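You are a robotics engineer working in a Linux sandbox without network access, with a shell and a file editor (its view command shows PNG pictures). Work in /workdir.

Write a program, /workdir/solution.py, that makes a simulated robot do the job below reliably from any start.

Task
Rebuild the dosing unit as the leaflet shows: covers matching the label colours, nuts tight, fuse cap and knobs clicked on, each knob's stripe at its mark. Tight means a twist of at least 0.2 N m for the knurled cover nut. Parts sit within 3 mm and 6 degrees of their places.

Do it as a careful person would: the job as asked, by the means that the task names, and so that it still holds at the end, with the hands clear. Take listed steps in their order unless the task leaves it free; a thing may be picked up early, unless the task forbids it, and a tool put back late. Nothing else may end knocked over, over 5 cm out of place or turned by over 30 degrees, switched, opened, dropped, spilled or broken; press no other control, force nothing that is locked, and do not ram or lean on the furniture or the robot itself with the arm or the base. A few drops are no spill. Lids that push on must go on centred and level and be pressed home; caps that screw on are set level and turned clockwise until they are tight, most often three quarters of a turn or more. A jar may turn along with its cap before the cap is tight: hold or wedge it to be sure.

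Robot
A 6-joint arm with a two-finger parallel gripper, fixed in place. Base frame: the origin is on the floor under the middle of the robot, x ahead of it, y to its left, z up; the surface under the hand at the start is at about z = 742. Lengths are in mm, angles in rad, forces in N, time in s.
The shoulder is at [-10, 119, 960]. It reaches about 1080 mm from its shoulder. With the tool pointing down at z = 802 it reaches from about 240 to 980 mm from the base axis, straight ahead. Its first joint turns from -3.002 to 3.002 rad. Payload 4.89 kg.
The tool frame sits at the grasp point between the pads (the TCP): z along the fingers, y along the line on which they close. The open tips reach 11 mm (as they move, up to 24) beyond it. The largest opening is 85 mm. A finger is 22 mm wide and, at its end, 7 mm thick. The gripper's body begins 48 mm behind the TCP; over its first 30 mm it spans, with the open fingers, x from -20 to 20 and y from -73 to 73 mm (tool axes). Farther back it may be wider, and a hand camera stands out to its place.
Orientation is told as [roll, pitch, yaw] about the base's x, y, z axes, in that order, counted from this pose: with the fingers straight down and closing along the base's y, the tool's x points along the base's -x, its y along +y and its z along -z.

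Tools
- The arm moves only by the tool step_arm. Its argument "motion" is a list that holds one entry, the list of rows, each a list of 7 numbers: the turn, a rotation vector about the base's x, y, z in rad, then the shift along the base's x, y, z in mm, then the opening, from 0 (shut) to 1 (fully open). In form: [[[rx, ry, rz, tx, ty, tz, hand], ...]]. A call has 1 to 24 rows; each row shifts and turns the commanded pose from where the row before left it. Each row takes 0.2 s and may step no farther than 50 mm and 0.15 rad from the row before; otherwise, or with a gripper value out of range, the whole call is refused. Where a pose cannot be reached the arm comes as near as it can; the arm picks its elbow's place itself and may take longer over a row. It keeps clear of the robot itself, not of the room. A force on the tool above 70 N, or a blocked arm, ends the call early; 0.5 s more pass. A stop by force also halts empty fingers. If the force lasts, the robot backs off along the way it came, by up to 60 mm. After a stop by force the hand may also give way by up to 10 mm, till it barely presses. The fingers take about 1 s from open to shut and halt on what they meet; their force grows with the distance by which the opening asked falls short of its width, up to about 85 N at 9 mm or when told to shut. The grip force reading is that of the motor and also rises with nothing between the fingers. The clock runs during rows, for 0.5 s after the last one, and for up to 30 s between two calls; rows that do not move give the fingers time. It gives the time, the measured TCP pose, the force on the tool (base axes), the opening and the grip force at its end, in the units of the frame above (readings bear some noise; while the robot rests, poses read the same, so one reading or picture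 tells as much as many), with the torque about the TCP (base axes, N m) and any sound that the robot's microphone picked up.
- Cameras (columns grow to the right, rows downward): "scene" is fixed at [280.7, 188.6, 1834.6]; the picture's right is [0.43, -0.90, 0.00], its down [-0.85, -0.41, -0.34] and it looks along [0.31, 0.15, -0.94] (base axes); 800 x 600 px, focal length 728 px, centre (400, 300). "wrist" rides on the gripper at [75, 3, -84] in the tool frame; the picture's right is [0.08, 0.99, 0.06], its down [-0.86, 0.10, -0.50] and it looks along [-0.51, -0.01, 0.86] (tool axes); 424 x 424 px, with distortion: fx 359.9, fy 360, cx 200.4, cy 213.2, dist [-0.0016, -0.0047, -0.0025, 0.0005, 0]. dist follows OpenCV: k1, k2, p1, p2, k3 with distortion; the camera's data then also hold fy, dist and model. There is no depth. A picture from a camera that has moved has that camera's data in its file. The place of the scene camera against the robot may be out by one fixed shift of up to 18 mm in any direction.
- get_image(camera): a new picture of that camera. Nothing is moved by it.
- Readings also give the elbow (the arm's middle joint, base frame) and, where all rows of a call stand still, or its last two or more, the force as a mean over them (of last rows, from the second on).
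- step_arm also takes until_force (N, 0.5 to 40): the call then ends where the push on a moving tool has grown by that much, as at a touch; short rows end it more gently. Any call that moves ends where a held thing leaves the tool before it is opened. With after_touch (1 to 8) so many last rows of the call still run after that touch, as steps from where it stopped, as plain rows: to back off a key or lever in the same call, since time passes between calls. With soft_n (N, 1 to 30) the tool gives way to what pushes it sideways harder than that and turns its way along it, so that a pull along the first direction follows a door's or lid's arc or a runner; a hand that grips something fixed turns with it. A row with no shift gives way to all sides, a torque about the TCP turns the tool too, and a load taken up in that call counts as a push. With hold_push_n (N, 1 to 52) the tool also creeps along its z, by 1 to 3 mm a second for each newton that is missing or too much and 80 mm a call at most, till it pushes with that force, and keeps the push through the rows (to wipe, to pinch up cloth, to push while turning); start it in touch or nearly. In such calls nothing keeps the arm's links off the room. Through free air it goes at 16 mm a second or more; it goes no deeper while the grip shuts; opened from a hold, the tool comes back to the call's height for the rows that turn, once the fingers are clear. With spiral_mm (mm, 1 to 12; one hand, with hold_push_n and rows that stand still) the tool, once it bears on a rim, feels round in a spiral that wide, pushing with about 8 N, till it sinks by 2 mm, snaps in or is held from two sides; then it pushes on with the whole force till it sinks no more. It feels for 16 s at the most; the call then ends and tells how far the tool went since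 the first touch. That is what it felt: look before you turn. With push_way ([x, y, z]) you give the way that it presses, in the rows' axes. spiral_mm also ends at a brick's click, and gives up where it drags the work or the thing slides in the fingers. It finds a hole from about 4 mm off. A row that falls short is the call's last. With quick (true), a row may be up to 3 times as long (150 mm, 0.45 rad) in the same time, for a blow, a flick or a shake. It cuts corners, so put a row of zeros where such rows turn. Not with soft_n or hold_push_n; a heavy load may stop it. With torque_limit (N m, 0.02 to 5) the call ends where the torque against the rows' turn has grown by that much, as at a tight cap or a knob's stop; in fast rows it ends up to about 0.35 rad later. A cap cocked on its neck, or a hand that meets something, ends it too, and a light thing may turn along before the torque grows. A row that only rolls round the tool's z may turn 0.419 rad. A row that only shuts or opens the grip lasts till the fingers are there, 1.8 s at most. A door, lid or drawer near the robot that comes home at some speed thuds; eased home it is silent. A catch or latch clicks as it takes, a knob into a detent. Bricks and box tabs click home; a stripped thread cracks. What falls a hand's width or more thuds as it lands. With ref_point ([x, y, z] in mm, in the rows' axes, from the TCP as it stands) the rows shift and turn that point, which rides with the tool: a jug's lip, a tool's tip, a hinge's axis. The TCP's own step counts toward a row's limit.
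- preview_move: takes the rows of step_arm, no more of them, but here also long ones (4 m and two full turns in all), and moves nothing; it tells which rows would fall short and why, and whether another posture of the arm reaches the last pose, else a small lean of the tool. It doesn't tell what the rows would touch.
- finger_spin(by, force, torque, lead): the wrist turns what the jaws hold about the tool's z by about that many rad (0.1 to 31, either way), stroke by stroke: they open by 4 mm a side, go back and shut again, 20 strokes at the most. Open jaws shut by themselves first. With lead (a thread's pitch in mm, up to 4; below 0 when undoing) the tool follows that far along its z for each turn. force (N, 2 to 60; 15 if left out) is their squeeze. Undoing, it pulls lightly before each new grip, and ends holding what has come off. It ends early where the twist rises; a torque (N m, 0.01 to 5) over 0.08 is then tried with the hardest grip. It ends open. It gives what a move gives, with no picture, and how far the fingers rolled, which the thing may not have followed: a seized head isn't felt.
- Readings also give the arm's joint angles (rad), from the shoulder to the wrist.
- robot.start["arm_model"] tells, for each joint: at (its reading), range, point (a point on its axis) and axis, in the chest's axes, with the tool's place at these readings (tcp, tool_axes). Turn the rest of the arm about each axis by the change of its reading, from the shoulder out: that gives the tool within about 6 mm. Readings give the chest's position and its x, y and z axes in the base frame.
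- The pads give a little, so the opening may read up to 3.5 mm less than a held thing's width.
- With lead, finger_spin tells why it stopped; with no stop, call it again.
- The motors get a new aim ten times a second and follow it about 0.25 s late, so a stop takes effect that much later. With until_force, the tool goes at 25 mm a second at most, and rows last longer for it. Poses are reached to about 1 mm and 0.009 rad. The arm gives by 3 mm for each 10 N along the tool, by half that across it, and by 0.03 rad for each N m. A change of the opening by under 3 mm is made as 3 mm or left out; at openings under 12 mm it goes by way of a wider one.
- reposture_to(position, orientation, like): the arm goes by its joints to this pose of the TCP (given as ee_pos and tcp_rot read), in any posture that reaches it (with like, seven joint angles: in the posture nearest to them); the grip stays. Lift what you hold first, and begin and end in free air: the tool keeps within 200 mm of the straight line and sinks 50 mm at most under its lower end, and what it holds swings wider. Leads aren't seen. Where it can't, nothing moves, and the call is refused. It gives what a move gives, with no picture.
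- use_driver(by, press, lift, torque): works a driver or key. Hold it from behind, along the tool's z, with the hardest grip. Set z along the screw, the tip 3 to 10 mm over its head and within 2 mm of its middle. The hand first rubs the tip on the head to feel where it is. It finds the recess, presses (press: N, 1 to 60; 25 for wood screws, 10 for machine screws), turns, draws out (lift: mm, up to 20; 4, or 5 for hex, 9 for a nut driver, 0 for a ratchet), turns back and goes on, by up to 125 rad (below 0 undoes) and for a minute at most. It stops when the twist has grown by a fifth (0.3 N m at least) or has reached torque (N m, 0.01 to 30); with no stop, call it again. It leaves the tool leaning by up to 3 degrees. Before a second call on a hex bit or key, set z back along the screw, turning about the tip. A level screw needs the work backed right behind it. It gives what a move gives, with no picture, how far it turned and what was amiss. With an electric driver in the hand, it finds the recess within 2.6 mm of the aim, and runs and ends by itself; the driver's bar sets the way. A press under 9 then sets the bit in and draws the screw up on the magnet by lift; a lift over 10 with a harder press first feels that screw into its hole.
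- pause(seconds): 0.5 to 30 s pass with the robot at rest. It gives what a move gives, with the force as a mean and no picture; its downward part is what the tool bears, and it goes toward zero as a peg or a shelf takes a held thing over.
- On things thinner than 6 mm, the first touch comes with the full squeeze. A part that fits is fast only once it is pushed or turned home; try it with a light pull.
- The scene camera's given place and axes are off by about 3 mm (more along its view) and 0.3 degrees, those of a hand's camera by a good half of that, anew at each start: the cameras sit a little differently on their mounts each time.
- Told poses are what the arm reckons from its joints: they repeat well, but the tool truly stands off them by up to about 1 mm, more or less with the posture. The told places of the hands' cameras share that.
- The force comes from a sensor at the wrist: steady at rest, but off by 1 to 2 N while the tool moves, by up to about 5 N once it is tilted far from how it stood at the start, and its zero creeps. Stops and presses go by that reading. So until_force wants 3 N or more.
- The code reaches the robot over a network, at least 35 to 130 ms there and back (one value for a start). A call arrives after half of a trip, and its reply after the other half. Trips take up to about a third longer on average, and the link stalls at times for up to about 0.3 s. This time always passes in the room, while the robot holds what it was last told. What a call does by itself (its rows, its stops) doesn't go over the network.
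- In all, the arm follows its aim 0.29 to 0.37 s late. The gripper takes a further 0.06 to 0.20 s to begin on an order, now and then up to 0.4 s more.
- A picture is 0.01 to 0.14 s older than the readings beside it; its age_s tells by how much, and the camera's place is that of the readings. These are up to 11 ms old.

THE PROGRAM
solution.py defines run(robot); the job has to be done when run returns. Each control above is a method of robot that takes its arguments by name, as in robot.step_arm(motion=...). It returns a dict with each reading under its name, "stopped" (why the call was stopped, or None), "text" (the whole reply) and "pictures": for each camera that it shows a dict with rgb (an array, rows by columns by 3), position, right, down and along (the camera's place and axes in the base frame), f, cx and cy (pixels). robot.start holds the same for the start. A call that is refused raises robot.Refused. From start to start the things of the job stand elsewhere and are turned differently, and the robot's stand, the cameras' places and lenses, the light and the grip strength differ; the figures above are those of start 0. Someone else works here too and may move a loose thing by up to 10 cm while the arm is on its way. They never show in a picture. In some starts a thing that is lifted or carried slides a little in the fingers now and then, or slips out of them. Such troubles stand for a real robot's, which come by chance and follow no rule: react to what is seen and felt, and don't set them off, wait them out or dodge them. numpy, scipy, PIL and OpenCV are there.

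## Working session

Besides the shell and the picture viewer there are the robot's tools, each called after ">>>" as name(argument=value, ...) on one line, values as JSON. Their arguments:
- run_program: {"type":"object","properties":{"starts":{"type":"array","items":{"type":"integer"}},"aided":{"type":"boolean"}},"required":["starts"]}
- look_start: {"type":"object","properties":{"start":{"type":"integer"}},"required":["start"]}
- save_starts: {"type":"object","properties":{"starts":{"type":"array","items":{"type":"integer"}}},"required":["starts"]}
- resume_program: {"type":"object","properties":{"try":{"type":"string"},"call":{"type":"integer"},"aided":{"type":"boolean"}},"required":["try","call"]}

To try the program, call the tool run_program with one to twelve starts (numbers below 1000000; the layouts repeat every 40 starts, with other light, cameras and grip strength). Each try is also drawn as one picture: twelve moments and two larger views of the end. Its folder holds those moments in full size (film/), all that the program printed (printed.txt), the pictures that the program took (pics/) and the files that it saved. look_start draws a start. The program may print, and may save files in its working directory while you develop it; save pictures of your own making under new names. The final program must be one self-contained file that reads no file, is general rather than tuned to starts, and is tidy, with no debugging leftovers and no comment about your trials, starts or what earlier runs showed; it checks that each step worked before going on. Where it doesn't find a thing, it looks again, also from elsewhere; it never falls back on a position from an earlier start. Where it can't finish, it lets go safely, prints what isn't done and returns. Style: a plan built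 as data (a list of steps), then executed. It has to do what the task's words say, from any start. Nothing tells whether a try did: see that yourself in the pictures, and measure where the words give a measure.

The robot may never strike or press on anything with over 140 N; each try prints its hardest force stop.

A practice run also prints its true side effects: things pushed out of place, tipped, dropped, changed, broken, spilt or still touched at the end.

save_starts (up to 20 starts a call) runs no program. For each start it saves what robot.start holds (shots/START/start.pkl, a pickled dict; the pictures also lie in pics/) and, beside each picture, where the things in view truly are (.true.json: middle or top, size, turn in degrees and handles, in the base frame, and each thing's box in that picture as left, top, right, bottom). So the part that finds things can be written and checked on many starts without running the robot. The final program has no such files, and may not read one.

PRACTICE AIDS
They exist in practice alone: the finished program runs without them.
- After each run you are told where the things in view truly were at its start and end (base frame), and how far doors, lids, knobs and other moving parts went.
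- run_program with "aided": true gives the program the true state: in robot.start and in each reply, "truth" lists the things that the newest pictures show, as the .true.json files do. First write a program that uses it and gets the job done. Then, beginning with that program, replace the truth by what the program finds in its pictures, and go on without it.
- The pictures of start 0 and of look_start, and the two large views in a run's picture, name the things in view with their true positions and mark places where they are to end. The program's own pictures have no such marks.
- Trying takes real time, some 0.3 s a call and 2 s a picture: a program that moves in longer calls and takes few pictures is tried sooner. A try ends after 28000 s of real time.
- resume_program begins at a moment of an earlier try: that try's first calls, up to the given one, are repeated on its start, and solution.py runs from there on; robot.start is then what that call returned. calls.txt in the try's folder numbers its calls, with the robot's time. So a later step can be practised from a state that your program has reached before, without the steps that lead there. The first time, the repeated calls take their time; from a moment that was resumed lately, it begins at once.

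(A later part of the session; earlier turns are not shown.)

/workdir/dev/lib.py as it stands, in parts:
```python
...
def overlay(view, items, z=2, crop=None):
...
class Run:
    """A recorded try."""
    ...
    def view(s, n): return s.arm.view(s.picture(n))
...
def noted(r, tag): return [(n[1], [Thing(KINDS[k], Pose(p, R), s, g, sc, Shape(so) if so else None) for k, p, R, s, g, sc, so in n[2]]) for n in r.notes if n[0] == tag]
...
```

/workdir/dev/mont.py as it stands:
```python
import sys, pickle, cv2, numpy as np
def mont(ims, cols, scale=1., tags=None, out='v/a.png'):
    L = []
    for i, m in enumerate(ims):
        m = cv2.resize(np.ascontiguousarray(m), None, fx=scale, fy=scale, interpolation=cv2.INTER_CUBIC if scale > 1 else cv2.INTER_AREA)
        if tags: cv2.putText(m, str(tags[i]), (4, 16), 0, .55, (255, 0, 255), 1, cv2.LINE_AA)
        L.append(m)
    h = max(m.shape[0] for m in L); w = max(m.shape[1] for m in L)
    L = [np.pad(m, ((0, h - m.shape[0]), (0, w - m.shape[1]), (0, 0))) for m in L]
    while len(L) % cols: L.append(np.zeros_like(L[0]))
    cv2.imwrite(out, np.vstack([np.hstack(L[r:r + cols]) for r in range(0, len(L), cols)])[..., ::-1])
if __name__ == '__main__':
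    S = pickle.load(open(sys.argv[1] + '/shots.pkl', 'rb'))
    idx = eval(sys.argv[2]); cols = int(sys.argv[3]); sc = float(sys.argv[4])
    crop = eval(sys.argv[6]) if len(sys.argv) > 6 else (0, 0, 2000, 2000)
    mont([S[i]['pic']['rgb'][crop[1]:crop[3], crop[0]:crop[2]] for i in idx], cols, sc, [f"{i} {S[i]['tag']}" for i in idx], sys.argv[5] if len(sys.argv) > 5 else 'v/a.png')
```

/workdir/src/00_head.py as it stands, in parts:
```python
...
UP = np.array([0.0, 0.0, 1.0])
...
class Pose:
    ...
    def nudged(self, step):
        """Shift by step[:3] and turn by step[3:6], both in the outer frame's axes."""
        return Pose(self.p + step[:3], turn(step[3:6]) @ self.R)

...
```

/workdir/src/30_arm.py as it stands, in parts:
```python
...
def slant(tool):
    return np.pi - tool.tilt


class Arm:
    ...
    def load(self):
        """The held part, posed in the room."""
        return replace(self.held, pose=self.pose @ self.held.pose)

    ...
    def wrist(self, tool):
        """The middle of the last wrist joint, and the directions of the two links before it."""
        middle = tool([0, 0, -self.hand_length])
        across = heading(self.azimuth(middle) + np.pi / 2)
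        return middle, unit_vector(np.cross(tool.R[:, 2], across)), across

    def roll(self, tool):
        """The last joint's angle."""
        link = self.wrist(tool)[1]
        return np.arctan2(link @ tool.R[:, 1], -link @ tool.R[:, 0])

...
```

View /workdir/v/a.png

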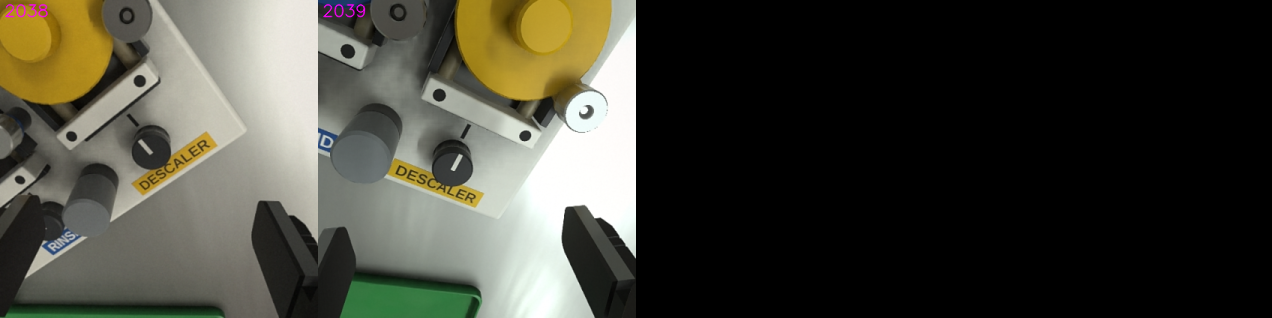

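```bash
cd /workdir && cat src/40_cell.py
```

```text
# ----------------------------------------------------------------------- what stands where

TABLE_GUESS = 742.0
CRUISING_HEIGHT = 118.0     # above the table; nothing that belongs to the job stands higher
PLAUSIBLE, CONVINCING = 0.45, 0.6
# Rounds of looks (distance, roll, pitch) at the unit, each with the spans of its fit.
CALIBRATION = (
    (((380, 1.0, 0.0), (260, 2.15, 0.0), (300, -0.2, 0.45), (260, -2.6, 0.0)),
     (16, 14, 12, 10, 8, 6, 4, 3, 2)),
    (((180, -1.7, 0.0), (200, -0.2, -0.25), (180, 1.3, 0.0)), (6, 4, 3, 2, 2, 1.5, 1.5)),
)


class Bench:
    """What is known about the table, the unit and the loose parts, and the looks that tell it."""

    def __init__(self, robot, arm):
        self.arm, self.home = arm, arm.pose
        self.table = TABLE_GUESS
        self.unit = None
        self.loose = []
        self.lost = set()       # the kinds of which a part has fallen or is missing
        self.stray = None       # such a kind, while it is being looked for
        x, y = np.meshgrid(np.arange(-100, 1250, 10.0), np.arange(-1100, 1200, 10.0))
        self.cells = np.dstack([x, y, np.full(x.shape, self.table)])
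        self.radius = norm((self.cells - arm.origin)[..., :2])
        self.green, self.plain, self.seen = np.zeros((3, *x.shape), bool)
        self.bumps = []         # solids where the fingers have met something unseen
        picture = robot.start["pictures"]["scene"]
        self.note_trays(View(picture, camera_pose(picture)))

    def cell_of(self, points):
        """Rows and columns of the map, as fractions."""
        return ((points - self.cells[0, 0])[..., 1::-1] / 10).T

    def best_cell(self, merits):
        return self.cells[np.unravel_index(np.argmax(merits), merits.shape)]

    def note_trays(self, view, reach=np.inf):
        """Update the work area, which spans the trays, the unit and the robot."""
        green = greenness(sample(view.rgb, view.project(self.cells))) > 0.25
        green &= norm(self.cells - view.camera.p) < reach
        self.green = ndimage.binary_closing(
            self.green | ndimage.binary_opening(green, np.ones((3, 3))), np.ones((13, 13)))
        area = np.zeros(self.green.shape, np.uint8)
        fixed = np.vstack([self.arm.origin, *(self.unit.at(HOUSING) if self.unit else ())])
        fill_hull(area, np.vstack([*large_patches(self.green), self.cell_of(fixed)[::-1].T]), 1)
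        self.outside = 10 * ndimage.distance_transform_edt(area == 0)

    def beyond(self, points):
        """How far outside the work area the points lie."""
        places = self.cell_of(np.atleast_2d(points))
        return ndimage.map_coordinates(self.outside, places, order=1, mode="nearest")

    def headroom(self, points, least=CRUISING_HEIGHT):
        """How far the points could sink. Outside the work area, tall things may stand."""
        return (points[:, 2] - self.table - np.clip(1.6 * self.beyond(points), least, 250)).min()

    def crowding(self, tool):
        """How near the arm comes to the unit, the parts and tall things at a grasp."""
        points = self.arm.bulk(tool)
        over_unit = (abs(self.unit.pose.inverse()(points))[:, :2] < (190, 130)).all(1)
        return (max(-self.headroom(points, np.where(over_unit, 100, 30)), 0)
                + 0.1 * slant(tool) * self.beyond(points).max())

    def cruising(self, tool):
        """The nearest pose within reach at which the hand and its load clear everything."""
        arm = self.arm
        carried = np.vstack(hand_boxes(20) + ([arm.held.corners] if arm.held else []))
        for _ in range(2):
            lift = -self.headroom(np.vstack([tool(carried), arm.bulk(tool)]))
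            tool = arm.within_reach(tool.shifted(UP * max(lift, 0)))
        return tool

    def fly(self, goal, opening=None):
        """Travel at a safe height, and go down from there to the goal with care."""
        arm = self.arm
        first, last = self.cruising(arm.pose), self.cruising(goal)
        if opening is not None and first.p[2] > arm.pose.p[2] + 30:
            arm.travel(first)
        arm.travel(first, *map(self.cruising, arm.between(first, last, 44)), opening=opening)
        if norm(goal.p - last.p) > 2:
            arm.travel(goal, until_force=15)

    def look(self, target, distance, roll=0.0, pitch=0.0):
        """Take a picture with the target a little above its middle, leaning if need be."""
        arm, outward = self.arm, bearing(target - self.arm.origin)
        choices = []
        for extra in np.arange(-10, 11, 2) * 0.05:
            lean = (pitch + extra) * heading(outward + np.pi / 2)
            tool = tool_pose((0, 0, 0), outward + roll, lean)
            tool = tool.shifted(target - (tool @ arm.mount)([0, -0.08 * distance, distance]))
            safe = self.cruising(tool)
            choices.append((norm(safe.p - tool.p) + 120 * abs(extra), safe))
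        self.fly(min(choices, key=lambda choice: choice[0])[1], None if arm.held else FULLY_OPEN)
        picture = arm.picture()
        self.note_trays(arm.view(picture), 1.5 * distance)
        return picture

    def spot_unit(self, target):
        """Look at the target from afar and return the best match for the unit."""
        view = self.arm.past_load(self.arm.view(self.look(target, 400)))
        place = Pose(view.cast(view.centre - [0, 30], target[2]))
        if self.unit:
            patterns, axes = [replace(self.unit, pose=place)], ON_FLOOR
        else:
            patterns = [Thing(UNIT, place, scale, "deck") for scale in np.linspace(0.88, 1.12, 6)]
            axes = freedom((8, 8, 6), (0, 0, 0.1), 0.04)
        best = best_of(fit([view], match, axes, WIDE)[0] for pattern in patterns
                       for match in search(view, pattern, 200, 3.5, all_turns(1, 5), 3))
        # The bays look alike, so a match may be off by one of them.
        return best and best_of(
            fit([view], best.moved(best.at([bay, 0, 0]) - best.pose.p), axes, WIDE)[0]
            for bay in BAYS)

    def find_unit(self):
        """Look where the unit was or between the trays, then all along the table."""
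        deck = self.unit.pose.p[2] if self.unit else self.table + DECK_HEIGHT
        targets = [self.arm.origin + 620 * heading(0.35 * k) for k in (0, 1, -1, 2, -2, 3, -3)]
        if self.green.any():
            targets.insert(0, (self.cells[self.green].min(0) + self.cells[self.green].max(0)) / 2)
        if self.unit:
            targets.insert(0, self.unit.pose.p)
        for target in targets:
            target = at_height(target, deck)
            for _ in range(3):
                match = self.spot_unit(target)
                print("unit", match and (match.score, match.pose.p, match.scale))  # DEV
                if not match or match.score < PLAUSIBLE:
                    break
                centred = norm(match.pose.p - target) < 40
                if centred and match.score > CONVINCING + 0.08 * (not self.unit):
                    self.unit = match
                    return
                target = at_height(match.pose.p, deck)
        raise Setback("the dosing unit was not found")

    def calibrate(self):
        """Fit the unit and the hand camera's mount together, from far and near around the unit."""
        arm, unit, pictures = self.arm, self.unit, []
        axes = freedom((8, 8, 8), (0, 0, 0.1), 0.04, 2.0)
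        # The one picture so far does not tell a large unit from a near one.
        sight = unit.pose.p - arm.pose(arm.mount.p)
        guesses = [replace(unit.moved(k * sight), scale=(1 + k) * unit.scale)
                   for k in np.linspace(-0.07, 0.07, 5)]
        for looks, spans in CALIBRATION:
            pictures += [self.look(self.unit.pose.p, *look) for look in looks]
            views = [arm.view(picture) for picture in pictures]
            self.unit, correction = max((fit(views, guess, axes, spans) for guess in guesses),
                                        key=lambda result: result[0].score)
            arm.mount, guesses = arm.mount @ correction, [self.unit]
            print("calib", self.unit.score, self.unit.pose.p, self.unit.scale, correction.p, turn_vector(correction.R) * 1e3)  # DEV
        NOTES.append(("calib", arm.mount.p, arm.mount.R, self.unit.pose.p, self.unit.pose.R, self.unit.scale))  # DEV
        return [arm.view(picture) for picture in pictures]

    def survey(self):
        """Measure the unit and with it the table's height; return the views of the unit."""
        for _ in range(3):
            self.find_unit()
            views = self.calibrate()
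            if self.unit.score > CONVINCING:
                self.table = self.cells[..., 2] = self.unit.at([0, 0, -DECK_HEIGHT])[2]
                return views
            self.unit, self.arm.mount = None, self.arm.told_mount
        raise Setback("the pictures of the dosing unit disagree")

    def add_to_unit(self, kind, seat):
        solids = [(seat(points), paint) for points, paint in kind.shape.solids]
        self.unit = replace(self.unit, shape=Shape(self.unit.shape.solids + solids))

    def note(self, view):
        """Bring the list of loose parts and the map of the table up to date with a picture."""
        view = view.without(self.unit.at(UNIT_BULK))
        pixels, middle = view.project(self.cells), view.cast(view.centre, self.table)
        inner = cv2.erode(view.free, np.ones((25, 25), np.uint8))
        shown = (sample(inner, pixels, cv2.INTER_NEAREST) > 0) & (norm(self.cells - middle) < 200)
        self.seen |= shown
        self.plain[shown] = (sample(cv2.dilate(view.slope, np.ones((15, 15))), pixels) < 9)[shown]
        found = [part for part in spot_parts(view, self.table, self.unit.scale, self.stray)
                 if part.score > PLAUSIBLE - 0.05 * (not part.upright) and self.may_lie_at(part)]
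        unseen = [part for part in self.loose if in_view(view, part) < 0.98
                  or norm(part.middle - middle) > 0.55 * norm(view.camera.p - middle)]
        self.loose = []
        for part in sorted(found + unseen, key=lambda part: -part.score * part.kind.radius ** 0.5):
            if not any(part.overlaps(other) for other in self.loose):
                self.loose.append(part)
        return [part for part in found if not any(
            part.overlaps(other) and other.kind is not part.kind for other in self.loose)]

    def expect(self, part, pose):
        """Have the next search for such a part begin at this pose."""
        self.loose.append(replace(part, pose=pose, score=1.0))

    def forget(self, point, radius):
        """Have the table around this point looked at again."""
        self.seen &= norm((self.cells - point)[..., :2]) > radius

    def may_lie_at(self, part):
        """Outside the work area, only a match with bare table around it counts."""
        ring = abs(norm((self.cells - part.middle)[..., :2]) - part.kind.radius - 50) < 12
        return self.beyond(part.middle)[0] < 25 or self.plain[ring].sum() > 0.55 * ring.sum()

    def sweep(self, kind, near):
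        """Look over the trays, the work area and then beyond it, yielding after each picture."""
        unit = (abs(self.unit.pose.inverse()(self.cells))[..., :2] < (150, 90)).all(-1)
        ahead = (self.cells - self.arm.origin) @ unit_vector(at_height(self.unit.pose.p, 0)) > 0
        table = ahead & ~unit & (self.radius > 190) & (self.radius < 1150)
        beside, afar = self.outside < 110, self.outside < 300
        for area, roll, afresh in ((self.green, 0.0, False), (self.outside < 40, 0.0, False),
                                   (beside, 1.0, True), (afar, 0.0, False), (beside, -1.3, True)):
            if afresh:
                self.seen[:], self.stray = False, kind
                self.lost.add(kind)
            while True:
                wanted = area & table & ~self.seen
                gain = ndimage.gaussian_filter(wanted.astype(float), 9) * wanted
                yield roll, gain.max() < 0.04
                if gain.max() < 0.04:
                    break
                target = self.best_cell(gain / (300 + norm(self.cells - near)))
                self.seen |= norm(self.cells - target) < 60
                self.note(self.arm.view(self.look(target, 330, roll)))

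    def locate(self, kind):
        """Return a part of this kind and the close view that has just confirmed it.

        Clear matches are looked into at once, doubtful ones at the end of a sweep.
        """
        self.stray, tried = kind if kind in self.lost else None, []
        for roll, swept in self.sweep(kind, self.arm.pose.p):
            for _ in range(5):
                guess = max((part for part in self.loose if part.kind is kind
                             and (swept or part.margin > 0)
                             and sum(part.overlaps(other) for other in tried) < 2),
                            key=self.promise, default=None)
                if not guess:
                    break
                side = 2.2 if any(map(guess.overlaps, tried)) else roll
                tried.append(guess)
                self.loose.remove(guess)
                view = self.arm.view(self.look(guess.middle, 235, side))
                match = best_of(part for part in self.note(view)
                                if part.kind is kind and part.overlaps(guess))
                print("locate", kind.name, round(guess.score, 2), guess.pose.p, match and (round(match.score, 2), match.pose.p, round(np.degrees(match.pose.tilt))))  # DEV
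                if match and (self.stray or not match.upright or match.margin < 0.2):
                    match = self.examine(match, view)
                elif not match and guess.seems_toppled:
                    match = self.examine(guess, view)
                if match and (match.margin > 0 or match.seems_toppled):
                    return match, view
                if guess.margin > 0:
                    self.note(self.arm.view(self.look(guess.middle, 350, roll + 0.6)))
            if swept:
                tried.clear()
        raise Impasse(f"no {kind.name} was found")

    def examine(self, part, view):
        """Tell how a doubtful part lies, from this view and two from other sides."""
        views = [view] + [self.arm.view(self.look(part.middle, 235, roll)) for roll in (2.2, -2.2)]
        views = [view.without(self.unit.at(UNIT_BULK)) for view in views]
        guesses = [guess for view in views
                   for guess in spot_parts(view, self.table, part.scale, part.kind)
                   if guess.kind is part.kind and guess.overlaps(part)]
        part = likeliest_pose(views, [part, *guesses])
        print("examined", len(guesses), round(part.score, 2), part.pose.p, round(np.degrees(part.pose.tilt)))  # DEV
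        note("examined", part)  # DEV
        self.loose = [other for other in self.loose if not other.overlaps(part)] + [part]
        return part

    def promise(self, part):
        """Of the clearly seen parts in the work area, the nearest comes first."""
        return (min(part.margin, 0.2) + 0.3 * part.upright - self.beyond(part.middle)[0] / 500
                - norm(part.pose.p - self.arm.origin) / 3000)

    def relief(self, centre, floor, but=None):
        others = [part for part in self.loose if part.margin > 0
                  and not (but and part.overlaps(but))]
        solids = [points for thing in [self.unit, *others] for points in thing.solids()]
        return Relief(centre, floor, solids + self.bumps + [self.unit.at(HOUSING)])

    def free_spot(self, part):
        """An empty place for the part within easy reach, in a tray or on the table.

        The deeper it lies in the work area, the more freely the hand can lean there.
        """
        need = part.kind.radius * part.scale / 2 + 38
        beside_unit = abs(self.unit.pose.inverse()(self.cells))[..., :2] - (190, 130)
        allowed = (self.outside == 0) & (self.radius > 400) & (self.radius < 800)
        depth = np.minimum(10 * ndimage.distance_transform_edt(self.outside == 0), 130)
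        effort = 0.03 * norm(self.cells - part.middle) + 0.1 * abs(self.radius - 560) - 0.6 * depth
        for _ in range(10):
            empty = (self.plain | ~self.seen) & (self.outside < 60)
            room = np.minimum(10 * ndimage.distance_transform_edt(empty), beside_unit.max(-1))
            spare = np.minimum(room - need, 40) + 5 * np.minimum(room - need, 0)
            spot = self.best_cell(np.where(allowed, spare - effort, -np.inf))
            view = self.arm.past_load(self.arm.view(self.look(spot, 330)))
            self.note(view)
            if self.plain[norm(self.cells - spot) < need].all():
                return spot + UP * TRAY_FLOOR * (greenness(view.colours(spot)) > 0.2)
            allowed &= norm(self.cells - spot) > 25
        raise Setback("there is no free place to set a part down")
```

```bash
cd /workdir && cat dev/t_spin.py dev/wrap.py; sed -n 1,60p dev/lib.py; python3 - <<'E'
import pickle,numpy as np
L=pickle.load(open('runs/040_start1033/log.pkl','rb'))
print(type(L), len(L))
E
```

```text
from lib import *
for d in sorted(glob.glob(f'runs/{sys.argv[1]}*')):
    r=Run(d); last=None; print(d)
    for e in r.log[1:]:
        R=e['reply']
        if 'ee_pos' not in R: continue
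        u=[t for t in R['truth'] if 'unit' in t['name']]; now=u and [*u[0]['centre'][:2],u[0]['yaw']]
        if e['call']=='finger_spin' or (last and now and norm(np.subtract(now,last))>2.5):
            print(e['n'],e['who'][-1],e['call'][:6],round(R['time_s']-t0),'s',np.subtract(R['ee_pos'],p0),now,'F',R['contact_force'],'M',R['moment'][2],(R['stopped'] or '')[:int(sys.argv[2])],{k:v for k,v in R.items() if 'roll' in k or k=='heard'})
        last=now or last; t0=R['time_s']; p0=R['ee_pos']
import pickle as _pk, time as _tm, traceback as _tb
np.set_printoptions(precision=2, suppress=True, linewidth=200, legacy='1.25')
_KNOWN = {'time_s','ee_pos','tcp_rot','contact_force','moment','width','grasp_force','stopped','text','pictures','joint angles','elbow','chest position','chest axes','truth','arm_model',"joints allow a turn about the tool's z of",'mean force'}
class _Rec:
    def __init__(s, r): s.r = r; s.start = r.start; s.Refused = r.Refused; s.n = 0; s.log = [dict(n=0, call='start', kw={}, reply=s.slim(r.start))]
    def slim(s, r):
        d = {k: v for k, v in r.items() if k != 'pictures'}
        d['pictures'] = {c: {k: v for k, v in p.items() if k != 'rgb'} for c, p in (r.get('pictures') or {}).items()}
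        return d
    def __getattr__(s, name):
        def call(**kw):
            r = getattr(s.r, name)(**kw); s.n += 1
            who = [f.name for f in _tb.extract_stack()[:-1] if f.name not in ('move', 'call', 'spin', 'travel', 'run', '_run', '<module>', 'picture', 'view', '<listcomp>', '<genexpr>')][-2:]
            s.log.append(dict(n=s.n, call=name, kw=kw, who=who, reply=s.slim(r)))
            if 'ee_pos' in r:
                print(f"  #{s.n} {'/'.join(who)} {name if name != 'step_arm' else len(kw['motion'][0])} { {k: v for k, v in kw.items() if k != 'motion'} or ''} t{r['time_s']} {r['ee_pos']} {r['tcp_rot']} F{r['contact_force']} Mz{r['moment'][2]} w{r['width']}/{r['grasp_force']}", {k: str(v).replace("the force on the tool changed by as much as was asked; the commanded pose now lies on the row's line, as far along as the tool got", 'TOUCH') for k, v in r.items() if k not in _KNOWN} or '')
            else: print(f"  #{s.n} {'/'.join(who)} {name}")
            return r
        return call
NOTES = []; _R = []
def note(tag, *things): NOTES.append((tag, _R[0].n, [(t.kind.name, t.pose.p, t.pose.R, t.scale, t.ground, t.score, t.shape.solids if t.kind is UNIT else None) for t in things]))
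_run = run
def run(robot):
    rec = _Rec(robot); t0 = _tm.time(); _R[:] = [rec]
    try: _run(rec)
    finally:
        _pk.dump(dict(log=rec.log, notes=NOTES), open('log.pkl', 'wb')); print('real', round(_tm.time() - t0), 'cpu', round(_tm.process_time()))
        print('\n' * 1 + ' ' * 2600)
NOTES = []
def DEV_SKIP_SPIN(step): return step.seat.p[0] < 100
import glob, pickle, sys, json
for f in sorted(glob.glob('/workdir/src/*.py')): exec(compile(open(f).read(), f, 'exec'))
sys.path.insert(0, '/workdir/dev')
from mont import mont
np.set_printoptions(precision=2, suppress=True, linewidth=170, legacy='1.25')
def shot_view(s, fix=Pose()):
    if 'dist' not in s['pic']: return View(s['pic'], camera_pose(s['pic']))
    tool = Pose(s['ee'], Rotation.from_euler('xyz', s['rot']).as_matrix() @ FINGERS_DOWN)
    return View(s['pic'], camera_pose(s['pic']) @ fix, tool, s['width'])
def overlay(view, items, z=2, crop=None):
    im = cv2.resize(np.clip(view.rgb, 0, 255).astype(np.uint8), None, fx=z, fy=z, interpolation=cv2.INTER_CUBIC)
    fr = cv2.resize(view.free, None, fx=z, fy=z, interpolation=cv2.INTER_NEAREST)
    im[cv2.morphologyEx(fr, cv2.MORPH_GRADIENT, np.ones((2, 2), np.uint8)) > 0] = (0, 255, 255)
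    for t in items:
        o = trace(view, t)
        for p in (view.project(t.at(o.points(t.shape))) + .5) * z - .5:
            cv2.circle(im, tuple(np.round(p * 16).astype(int)), 12, (255, 0, 255), -1, cv2.LINE_AA, 4)
    if crop:
        c = (view.project(items[0].at(items[0].shape.points.mean(0))) * z).astype(int); r = int(crop * z)
        im = np.pad(im, ((r, r), (r, r), (0, 0))); c = np.clip(c, 0, view.free.shape[0] * z)
        im = im[int(c[1]):int(c[1]) + 2 * r, int(c[0]):int(c[0]) + 2 * r]
    return im
def fit_dims(views, make, dims, poses, scale, free_pose, cam=False, ground='unknown', spans=(6, 4, 3, 2, 2, 1.5, 1.5), fixed=()):
    """poses: list of (pose, [view idx])"""
    from scipy.optimize import least_squares
    keys = [k for k in dims if k not in fixed]; x = np.r_[[dims[k] for k in keys], np.zeros(6 + 6 * len(poses))]; x0 = x.copy(); n = len(keys)
    sig = np.r_[np.full(n, 3.), np.array([3, 3, 3, .005, .005, .005]) * (1 if cam else 1e-4), np.concatenate([np.maximum(f, 1e-6) for f in free_pose])]
    def unpack(x): return make(**{**dims, **dict(zip(keys, x[:n]))}), Pose().nudged(x[n:n + 6]), [p.nudged(x[n + 6 + 6 * i:n + 12 + 6 * i]) for i, (p, _) in enumerate(poses)]
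    base = [v.camera for v in views]
    for span in spans:
        sh, fix, ps = unpack(x); D = []
        for i, (_, idx) in enumerate(poses):
            for j in idx:
                v = views[j]; v.camera = base[j] @ fix
                o = trace(v, Thing(UNIT, ps[i], scale, ground, shape=sh)); pl = v.project(ps[i](o.points(sh) * scale))
                off, st = find_edges(v, o, pl, span)
                D.append((i, j, o, pl + o.normals * off[:, None], np.sqrt(np.clip(st / 15, 0, 1) * o.lengths / 4)))
        def res(y):
            x = x0 + y * sig; sh, fix, ps = unpack(x)
            return np.concatenate([w * ((views[j].project(ps[i](o.points(sh) * scale), base[j] @ fix) - t) * o.normals).sum(1) for i, j, o, t, w in D] + [y * .5])
        r = least_squares(res, (x - x0) / sig, loss='cauchy', f_scale=span / 4, diff_step=None, max_nfev=8); x = x0 + r.x * sig
    sh, fix, ps = unpack(x)
    for v, b in zip(views, base): v.camera = b @ fix
    print('rms', np.sqrt(np.mean(r.fun ** 2)), {k: round(float(v), 2) for k, v in zip(keys, x)}, 'fix', x[n:n + 6] * [1, 1, 1, 1e3, 1e3, 1e3], [(p.p, np.degrees(p.yaw).round(2)) for p in ps])
    return sh, fix, ps
class Run:
    """A recorded try."""
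    def __init__(s, d):
        s.dir = d; D = pickle.load(open(d + '/log.pkl', 'rb')); s.log, s.notes = D['log'], D['notes']
        s.start = s.reply(0); s.arm = Arm(s); s.pics = []; w = 85
        for e in s.log:
            w = e['reply'].get('width', w)
            if e['n'] and 'wrist' in e['reply']['pictures']: s.pics.append(e['n']); e['width'] = w
        for n in s.notes:
            if n[0] == 'calib':
                s.arm.mount = Pose(n[1], n[2]); s.unit = Thing(UNIT, Pose(n[3], n[4]), n[5], 'deck'); s.scale = n[5]; s.table = n[3][2] - 60 * n[5]
        s.truth = s.start.get('truth')
    def reply(s, n):
        r = dict(s.log[n]['reply']); out = {}
        for c, p in r['pictures'].items():
<class 'dict'> 2
```

```bash
cd /workdir && cat > dev/t_fly.py <<'E'
from lib import *
r=Run('runs/040_start1033')
for n in range(668,682):
    e=r.log[n]; R=e['reply']
    u=[t for t in R.get('truth',[]) if 'unit' in t['name']]
    print(n,e['call'],R.get('time_s'),R.get('ee_pos'),R.get('joint angles'),R.get('elbow'),u and (u[0]['centre'],u[0]['yaw']), R.get('heard'))
print(r.log[676]['reply']['text'][:900])
arm=r.arm; arm.reading=r.log[675]['reply']; tool=arm.pose
print('table',r.table, arm.hand_length, arm.wrist_link, arm.side_offset, arm.length, arm.origin)
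for row in r.log[676]['kw']['motion'][0]:
    tool=tool.nudged(np.r_[row[3:6],row[:3]])
    m,link,across=arm.wrist(tool)
    joints = m - np.cumsum([0 * UP, arm.wrist_link * link, arm.side_offset * across], 0)
    print(tool.p, 'slant',round(slant(tool),2),'roll',round(arm.roll(tool),2),'z.across',round(tool.R[:,2]@across,2), joints.round(0).tolist())
print(r.start['arm_model'])
E
PYTHONPATH=dev python3 dev/t_fly.py; ls runs/040_start1033/pics | grep -E "^6(7|8)" | head -20
```

```text
672_wrist.json
672_wrist.png
674_wrist.json
674_wrist.png
676_wrist.json
676_wrist.png
678_wrist.json
678_wrist.png
681_wrist.json
681_wrist.png
683_wrist.json
683_wrist.png
685_wrist.json
685_wrist.png
687_wrist.json
687_wrist.png
689_wrist.json
689_wrist.pngTraceback (most recent call last):
  File "/workdir/dev/t_fly.py", line 1, in <module>
    from lib import *
  File "/workdir/dev/lib.py", line 2, in <module>
    for f in sorted(glob.glob('/workdir/src/*.py')): exec(compile(open(f).read(), f, 'exec'))
                                                     ~~~~^^^^^^^^^^^^^^^^^^^^^^^^^^^^^^^^^^^^
  File "/workdir/src/00_head.py", line 12, in <module>
    import cv2
ModuleNotFoundError: No module named 'cv2'
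```

```bash
cd /workdir && cmp solution.py old/solution_034.py && echo same-as-034; python3 dev/t_fly.py 2>&1 | cut -c1-260
```

```text
same-as-034
668 get_image None None None None ([574.0, 397.0, 789.0], 89.0) None
669 step_arm 1971.9 [595.6, 22.1, 894.5] [0.021, 0.579, 0.0, 1.508, 1.475, 2.107, 0.08] [291.9, 12.0, 1316.1] ([574.0, 397.0, 789.0], 89.0) None
670 step_arm 1973.9 [603.1, 35.9, 884.8] [0.079, 0.747, 0.0, 1.318, 1.176, 2.194, -0.447] [347.1, 30.2, 1272.1] ([574.0, 397.0, 789.0], 89.0) None
671 step_arm 1978.2 [603.3, 35.9, 795.1] [0.079, 0.864, 0.0, 1.363, 1.339, 2.194, -0.445] [382.0, 32.9, 1236.0] ([574.0, 397.0, 789.0], 89.0) None
672 get_image None None None None ([574.0, 397.0, 789.0], 89.0) None
673 step_arm 1979.7 [592.8, 25.8, 786.7] [0.079, 0.843, 0.0, 1.442, 1.417, 2.243, -0.48] [375.9, 32.0, 1242.1] ([574.0, 397.0, 789.0], 89.0) None
674 step_arm 1981.5 [577.3, 8.0, 772.2] [0.052, 0.829, 0.0, 1.525, 1.506, 2.258, -0.506] [371.7, 23.8, 1246.9] ([574.0, 397.0, 789.0], 89.0) None
675 step_arm 1983.2 [577.3, 8.2, 772.2] [0.052, 0.829, 0.0, 1.524, 1.504, 2.257, -0.506] [371.7, 23.8, 1246.9] ([574.0, 397.0, 789.0], 89.0) None
676 step_arm 1987.8 [359.1, 417.4, 891.8] [0.456, 0.133, 0.0, 2.347, 2.756, 1.101, -1.007] [107.0, 31.0, 1381.0] ([609.0, 585.0, 789.0], 102.0) None
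677 step_arm 1991.6 [359.7, 417.2, 807.2] [0.459, 0.382, 0.0, 2.398, 3.063, 1.11, -1.007] [199.2, 75.8, 1354.1] ([610.0, 585.0, 789.0], 102.0) None
678 step_arm 1992.5 [359.7, 417.2, 807.1] [0.457, 0.382, 0.0, 2.398, 3.063, 1.11, -1.007] [199.2, 75.8, 1354.1] ([610.0, 585.0, 789.0], 102.0) None
679 step_arm 1994.1 [359.7, 417.2, 847.2] [0.457, 0.257, 0.0, 2.382, 2.92, 1.11, -1.007] [154.1, 53.9, 1370.9] ([610.0, 585.0, 789.0], 102.0) None
680 step_arm 1995.0 [359.6, 417.1, 889.8] [0.457, 0.136, 0.0, 2.349, 2.768, 1.11, -1.005] [108.9, 32.1, 1381.0] ([610.0, 585.0, 789.0], 102.0) None
681 step_arm 1998.7 [350.0, 447.6, 898.8] [0.742, 0.237, 0.0, 1.969, 2.208, 1.571, -0.222] [129.0, 72.9, 1373.1] ([610.0, 585.0, 789.0], 102.0) None
time_s: 1987.8
ee_pos: [359.1, 417.4, 891.8]
tcp_rot: [0.002, -0.539, 1.529]
contact_force: [-0.9, -0.3, -2.9]
moment: [0.16, 0.13, -0.08]
width: 5.1
grasp_force: 92.9
joint angles: [0.456, 0.133, 0.0, 2.347, 2.756, 1.101, -1.007]
elbow: [107.0, 31.0, 1381.0]
joints allow a turn about the tool's z of: [4.014, -1.92]
chest position: [-0.1, 0.1, 960.0]
chest axes: [[1.0, 0.0, 0.0], [0.0, 1.0, 0.0], [0.0, 0.0, 1.0]]
table 745.2625646061895 242.02827999999997 99.99512000000006 133.96609999999998 817.066856102258 [ 59.9   0.1 960. ]
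[577.3   8.2 810.2] slant 1.03 roll -0.51 z.across -0.63 [[709.0, 169.0, 934.0], [643.0, 165.0, 1009.0], [650.0, 31.0, 1009.0]]
[577.3   8.2 848.2] slant 1.03 roll -0.51 z.across -0.63 [[709.0, 169.0, 972.0], [643.0, 165.0, 1047.0], [650.0, 31.0, 1047.0]]
[577.3   8.2 886.2] slant 1.03 roll -0.51 z.across -0.63 [[709.0, 169.0, 1010.0], [643.0, 165.0, 1085.0], [650.0, 31.0, 1085.0]]
[563.68  33.78 888.64] slant 0.94 roll -0.59 z.across -0.57 [[691.0, 182.0, 1031.0], [620.0, 177.0, 1101.0], [630.0, 43.0, 1101.0]]
[550.07  59.36 890.83] slant 0.85 roll -0.67 z.across -0.51 [[672.0, 194.0, 1050.0], [596.0, 187.0, 1115.0], [609.0, 53.0, 1115.0]]
[536.45  84.93 892.86] slant 0.76 roll -0.73 z.across -0.44 [[653.0, 205.0, 1068.0], [573.0, 196.0, 1127.0], [588.0, 62.0, 1127.0]]
[522.84 110.51 894.61] slant 0.67 roll -0.79 z.across -0.36 [[632.0, 214.0, 1084.0], [549.0, 203.0, 1138.0], [567.0, 70.0, 1138.0]]
[509.22 136.09 896.05] slant 0.58 roll -0.85 z.across -0.29 [[611.0, 223.0, 1098.0], [525.0, 209.0, 1147.0], [546.0, 77.0, 1147.0]]
[495.61 161.67 897.21] slant 0.5 roll -0.9 z.across -0.21 [[589.0, 231.0, 1110.0], [500.0, 215.0, 1154.0], [524.0, 83.0, 1154.0]]
[481.99 187.25 898.07] slant 0.42 roll -0.94 z.across -0.14 [[566.0, 237.0, 1119.0], [476.0, 219.0, 1158.0], [502.0, 88.0, 1158.0]]
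[468.37 212.83 898.64] slant 0.34 roll -0.98 z.across -0.06 [[543.0, 244.0, 1127.0], [451.0, 223.0, 1160.0], [480.0, 93.0, 1160.0]]
[454.76 238.4  898.87] slant 0.28 roll -1.01 z.across 0.02 [[520.0, 250.0, 1132.0], [427.0, 227.0, 1159.0], [458.0, 97.0, 1159.0]]
[441.14 263.98 898.76] slant 0.23 roll -1.03 z.across 0.09 [[497.0, 255.0, 1134.0], [402.0, 230.0, 1155.0], [437.0, 101.0, 1155.0]]
[427.53 289.56 898.31] slant 0.22 roll -1.05 z.across 0.17 [[473.0, 261.0, 1134.0], [378.0, 233.0, 1149.0], [416.0, 104.0, 1149.0]]
[413.91 315.14 897.53] slant 0.25 roll -1.06 z.across 0.24 [[449.0, 266.0, 1132.0], [354.0, 236.0, 1140.0], [395.0, 108.0, 1140.0]]
[400.29 340.72 896.44] slant 0.31 roll -1.06 z.across 0.3 [[425.0, 272.0, 1127.0], [331.0, 239.0, 1127.0], [376.0, 113.0, 1127.0]]
[386.68 366.3  895.04] slant 0.38 roll -1.05 z.across 0.36 [[401.0, 279.0, 1120.0], [308.0, 242.0, 1112.0], [358.0, 118.0, 1112.0]]
[373.06 391.87 893.34] slant 0.45 roll -1.04 z.across 0.41 [[377.0, 286.0, 1111.0], [287.0, 246.0, 1093.0], [341.0, 124.0, 1093.0]]
[359.45 417.45 891.44] slant 0.54 roll -1.0 z.across 0.45 [[354.0, 294.0, 1099.0], [268.0, 251.0, 1072.0], [327.0, 131.0, 1072.0]]
{'at': [0.14277, -0.02234, 0.0, 1.70414, 1.68215, 1.57097, 0.14242], 'range': [[-2.96706, 2.96706], [-1.65806, 1.95477], [0.0, 0.0], [0.03491, 2.86234], [-1.15192, 4.76475], [-2.96706, 2.96706], [-3.05433, 3.05433]], 'point': [[60.0, 0.0, 0.0], [40.4, 136.6, 0
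```

```bash
cd /workdir && sed -n 60,90p dev/lib.py; cat dev/mont.py; ls runs/040_start1033/pics | grep png | awk -F_ '{print $1}' | sort -n | awk '$1>640 && $1<700' | tr '\n' ' '; sed -n 170,217p src/10_shapes.py
```

```text
        for c, p in r['pictures'].items():
            k = sum(c in e['reply']['pictures'] for e in s.log[:n]); f = sorted(glob.glob(f'{s.dir}/pics/*_{c}.png'), key=lambda f: int(f.split('/')[-1].split('_')[0]))[k]
            assert norm(np.array(json.load(open(f[:-3] + 'json'))['position']) - p['position']) < .2, (n, f)
            out[c] = dict(p, rgb=cv2.imread(f)[..., ::-1])
        r['pictures'] = out
        return r
    def picture(s, n): return dict(s.reply(n)['pictures']['wrist'], width=s.log[n].get('width', 85))
    def view(s, n): return s.arm.view(s.picture(n))
    def by(s, who): return [n for n in s.pics if who in s.log[n]['who']]
NAMES = {'cream squeeze tube': TUBE, 'orange roller hub': HUB, 'red pump cover': COVERS['red'], 'blue pump cover': COVERS['blue'], 'yellow pump cover': COVERS['yellow'], 'ceramic fuse': FUSE, 'knurled cover nut': NUT, 'black speed knob': KNOB}
def kind_of(name): return NAMES.get(name) or (CAP if 'fuse cap' in name else None)
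def all_truth(r, upto=10**9):
    T = []
    for e in r.log[:upto]:
        for t in e['reply'].get('truth') or []:
            if kind_of(t['name']) and not any(norm(np.subtract(t['centre'], u['centre'])) < 5 for u in T): T.append(t)
    return T
KINDS = {k.name: k for k in (UNIT, TUBE, HUB, *COVERS.values(), NUT, FUSE, CAP, KNOB)}
def noted(r, tag): return [(n[1], [Thing(KINDS[k], Pose(p, R), s, g, sc, Shape(so) if so else None) for k, p, R, s, g, sc, so in n[2]]) for n in r.notes if n[0] == tag]
NOTES = []
def note(*a): pass
def fitter_of(r):
    f=Fitter(r); f.arm.mount=r.arm.mount; b=f.bench; b.unit=r.unit; b.table=b.cells[...,2]=r.table; return f
def saved_view(f, mount=None):
    """A view from a try's pics folder (no log needed); the hand is masked as if open."""
    p=dict(json.load(open(f[:-3]+'json')),rgb=cv2.imread(f)[...,::-1]); p.setdefault('f',p.get('fx')); cam=camera_pose(p)
    m=Pose([75,3,-84],Rotation.from_matrix(np.column_stack([[0,1,0],[-.86,0,-.51],[-.51,0,.86]])).as_matrix())
    return View(p,cam,cam@m.inverse(),85)
import sys, pickle, cv2, numpy as np
def mont(ims, cols, scale=1., tags=None, out='v/a.png'):
    L = []
    for i, m in enumerate(ims):
        m = cv2.resize(np.ascontiguousarray(m), None, fx=scale, fy=scale, interpolation=cv2.INTER_CUBIC if scale > 1 else cv2.INTER_AREA)
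        if tags: cv2.putText(m, str(tags[i]), (4, 16), 0, .55, (255, 0, 255), 1, cv2.LINE_AA)
        L.append(m)
    h = max(m.shape[0] for m in L); w = max(m.shape[1] for m in L)
    L = [np.pad(m, ((0, h - m.shape[0]), (0, w - m.shape[1]), (0, 0))) for m in L]
    while len(L) % cols: L.append(np.zeros_like(L[0]))
    cv2.imwrite(out, np.vstack([np.hstack(L[r:r + cols]) for r in range(0, len(L), cols)])[..., ::-1])
if __name__ == '__main__':
    S = pickle.load(open(sys.argv[1] + '/shots.pkl', 'rb'))
    idx = eval(sys.argv[2]); cols = int(sys.argv[3]); sc = float(sys.argv[4])
    crop = eval(sys.argv[6]) if len(sys.argv) > 6 else (0, 0, 2000, 2000)
    mont([S[i]['pic']['rgb'][crop[1]:crop[3], crop[0]:crop[2]] for i in idx], cols, sc, [f"{i} {S[i]['tag']}" for i in idx], sys.argv[5] if len(sys.argv) > 5 else 'v/a.png')
643 645 647 649 651 653 655 657 659 662 664 666 668 672 674 676 678 681 683 685 687 689 691 693 696     score: float = 0.0          # share of its outline that the pictures confirm
    shape: Shape = None

    def __post_init__(self):
        self.shape = self.shape or self.kind.shape

    def at(self, points):
        return self.pose(np.multiply(points, self.scale))

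    @property
    def corners(self):
        return self.at(self.shape.points)

    @property
    def upright(self):
        return self.pose.tilt < 0.7

    @property
    def margin(self):
        """Above zero, the match is believed. A toppled part shows fewer clear edges."""
        return self.score - (self.kind.threshold if self.upright or self.kind is FUSE else 0.48)

    @property
    def seems_toppled(self):
        """Whether it lies there clearly enough to be believed after looks from three sides."""
        return not self.upright and self.score > 0.53

    @property
    def middle(self):
        return self.at([0, 0, self.kind.level if self.upright else self.kind.height / 2])

    @property
    def foot(self):
        return at_height(self.middle, self.corners[:, 2].min())

    def moved(self, shift=(0, 0, 0), yaw=0.0):
        """The thing turned about its middle and then shifted."""
        change = Pose(self.middle + shift, yawed(yaw)) @ Pose(-self.middle)
        return replace(self, pose=change @ self.pose)

    def solids(self):
        return [self.at(points) for points, _ in self.shape.solids]

    def overlaps(self, other):
        """Whether, seen from above, one of the two lies largely within the other."""
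        a, b = (cv2.convexHull(np.float32(thing.corners[:, :2])) for thing in (self, other))
        shared = cv2.intersectConvexConvex(a, b)[0]
        return shared > 0.35 * min(cv2.contourArea(a), cv2.contourArea(b))
```

```bash
cd /workdir && cat > dev/t_fly2.py <<'E'
from lib import *
r=Run('runs/040_start1033')
pre=dict(noted(r,'pregrasp')); ex=dict(noted(r,'examined'))
ims=[overlay(r.view(652),[],1),overlay(r.view(668),ex[668],1),overlay(r.view(672),pre[672],1)]
mont(ims,3,1,[652,668,672])
for n in (650,675,676,677,682):
    print(n,[(t['name'][:14],t['centre']) for t in r.log[n]['reply']['truth'] if t['centre'][2]<800])
E
python3 dev/t_fly2.py | cut -c1-900
```

```text
650 [('white dosing u', [574.0, 397.0, 789.0]), ('ceramic fuse', [557.0, -5.0, 767.0]), ('black speed kn', [649.0, 112.0, 757.0]), ('knurled cover ', [293.0, 218.0, 755.0])]
675 [('white dosing u', [574.0, 397.0, 789.0]), ('ceramic fuse', [561.0, -9.0, 767.0]), ('black speed kn', [652.0, 109.0, 757.0]), ('knurled cover ', [293.0, 218.0, 755.0])]
676 [('white dosing u', [609.0, 585.0, 789.0]), ('ceramic fuse', [602.0, 290.0, 764.0]), ('black speed kn', [618.0, 287.0, 763.0]), ('knurled cover ', [293.0, 218.0, 755.0])]
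677 [('white dosing u', [610.0, 585.0, 789.0]), ('ceramic fuse', [418.0, 266.0, 763.0]), ('black speed kn', [538.0, 263.0, 799.0]), ('knurled cover ', [293.0, 218.0, 755.0])]
682 [('white dosing u', [610.0, 585.0, 789.0]), ('ceramic fuse', [392.0, 302.0, 759.0]), ('black speed kn', [434.0, 219.0, 772.0]), ('knurled cover ', [293.0, 218.0, 755.0])]
```

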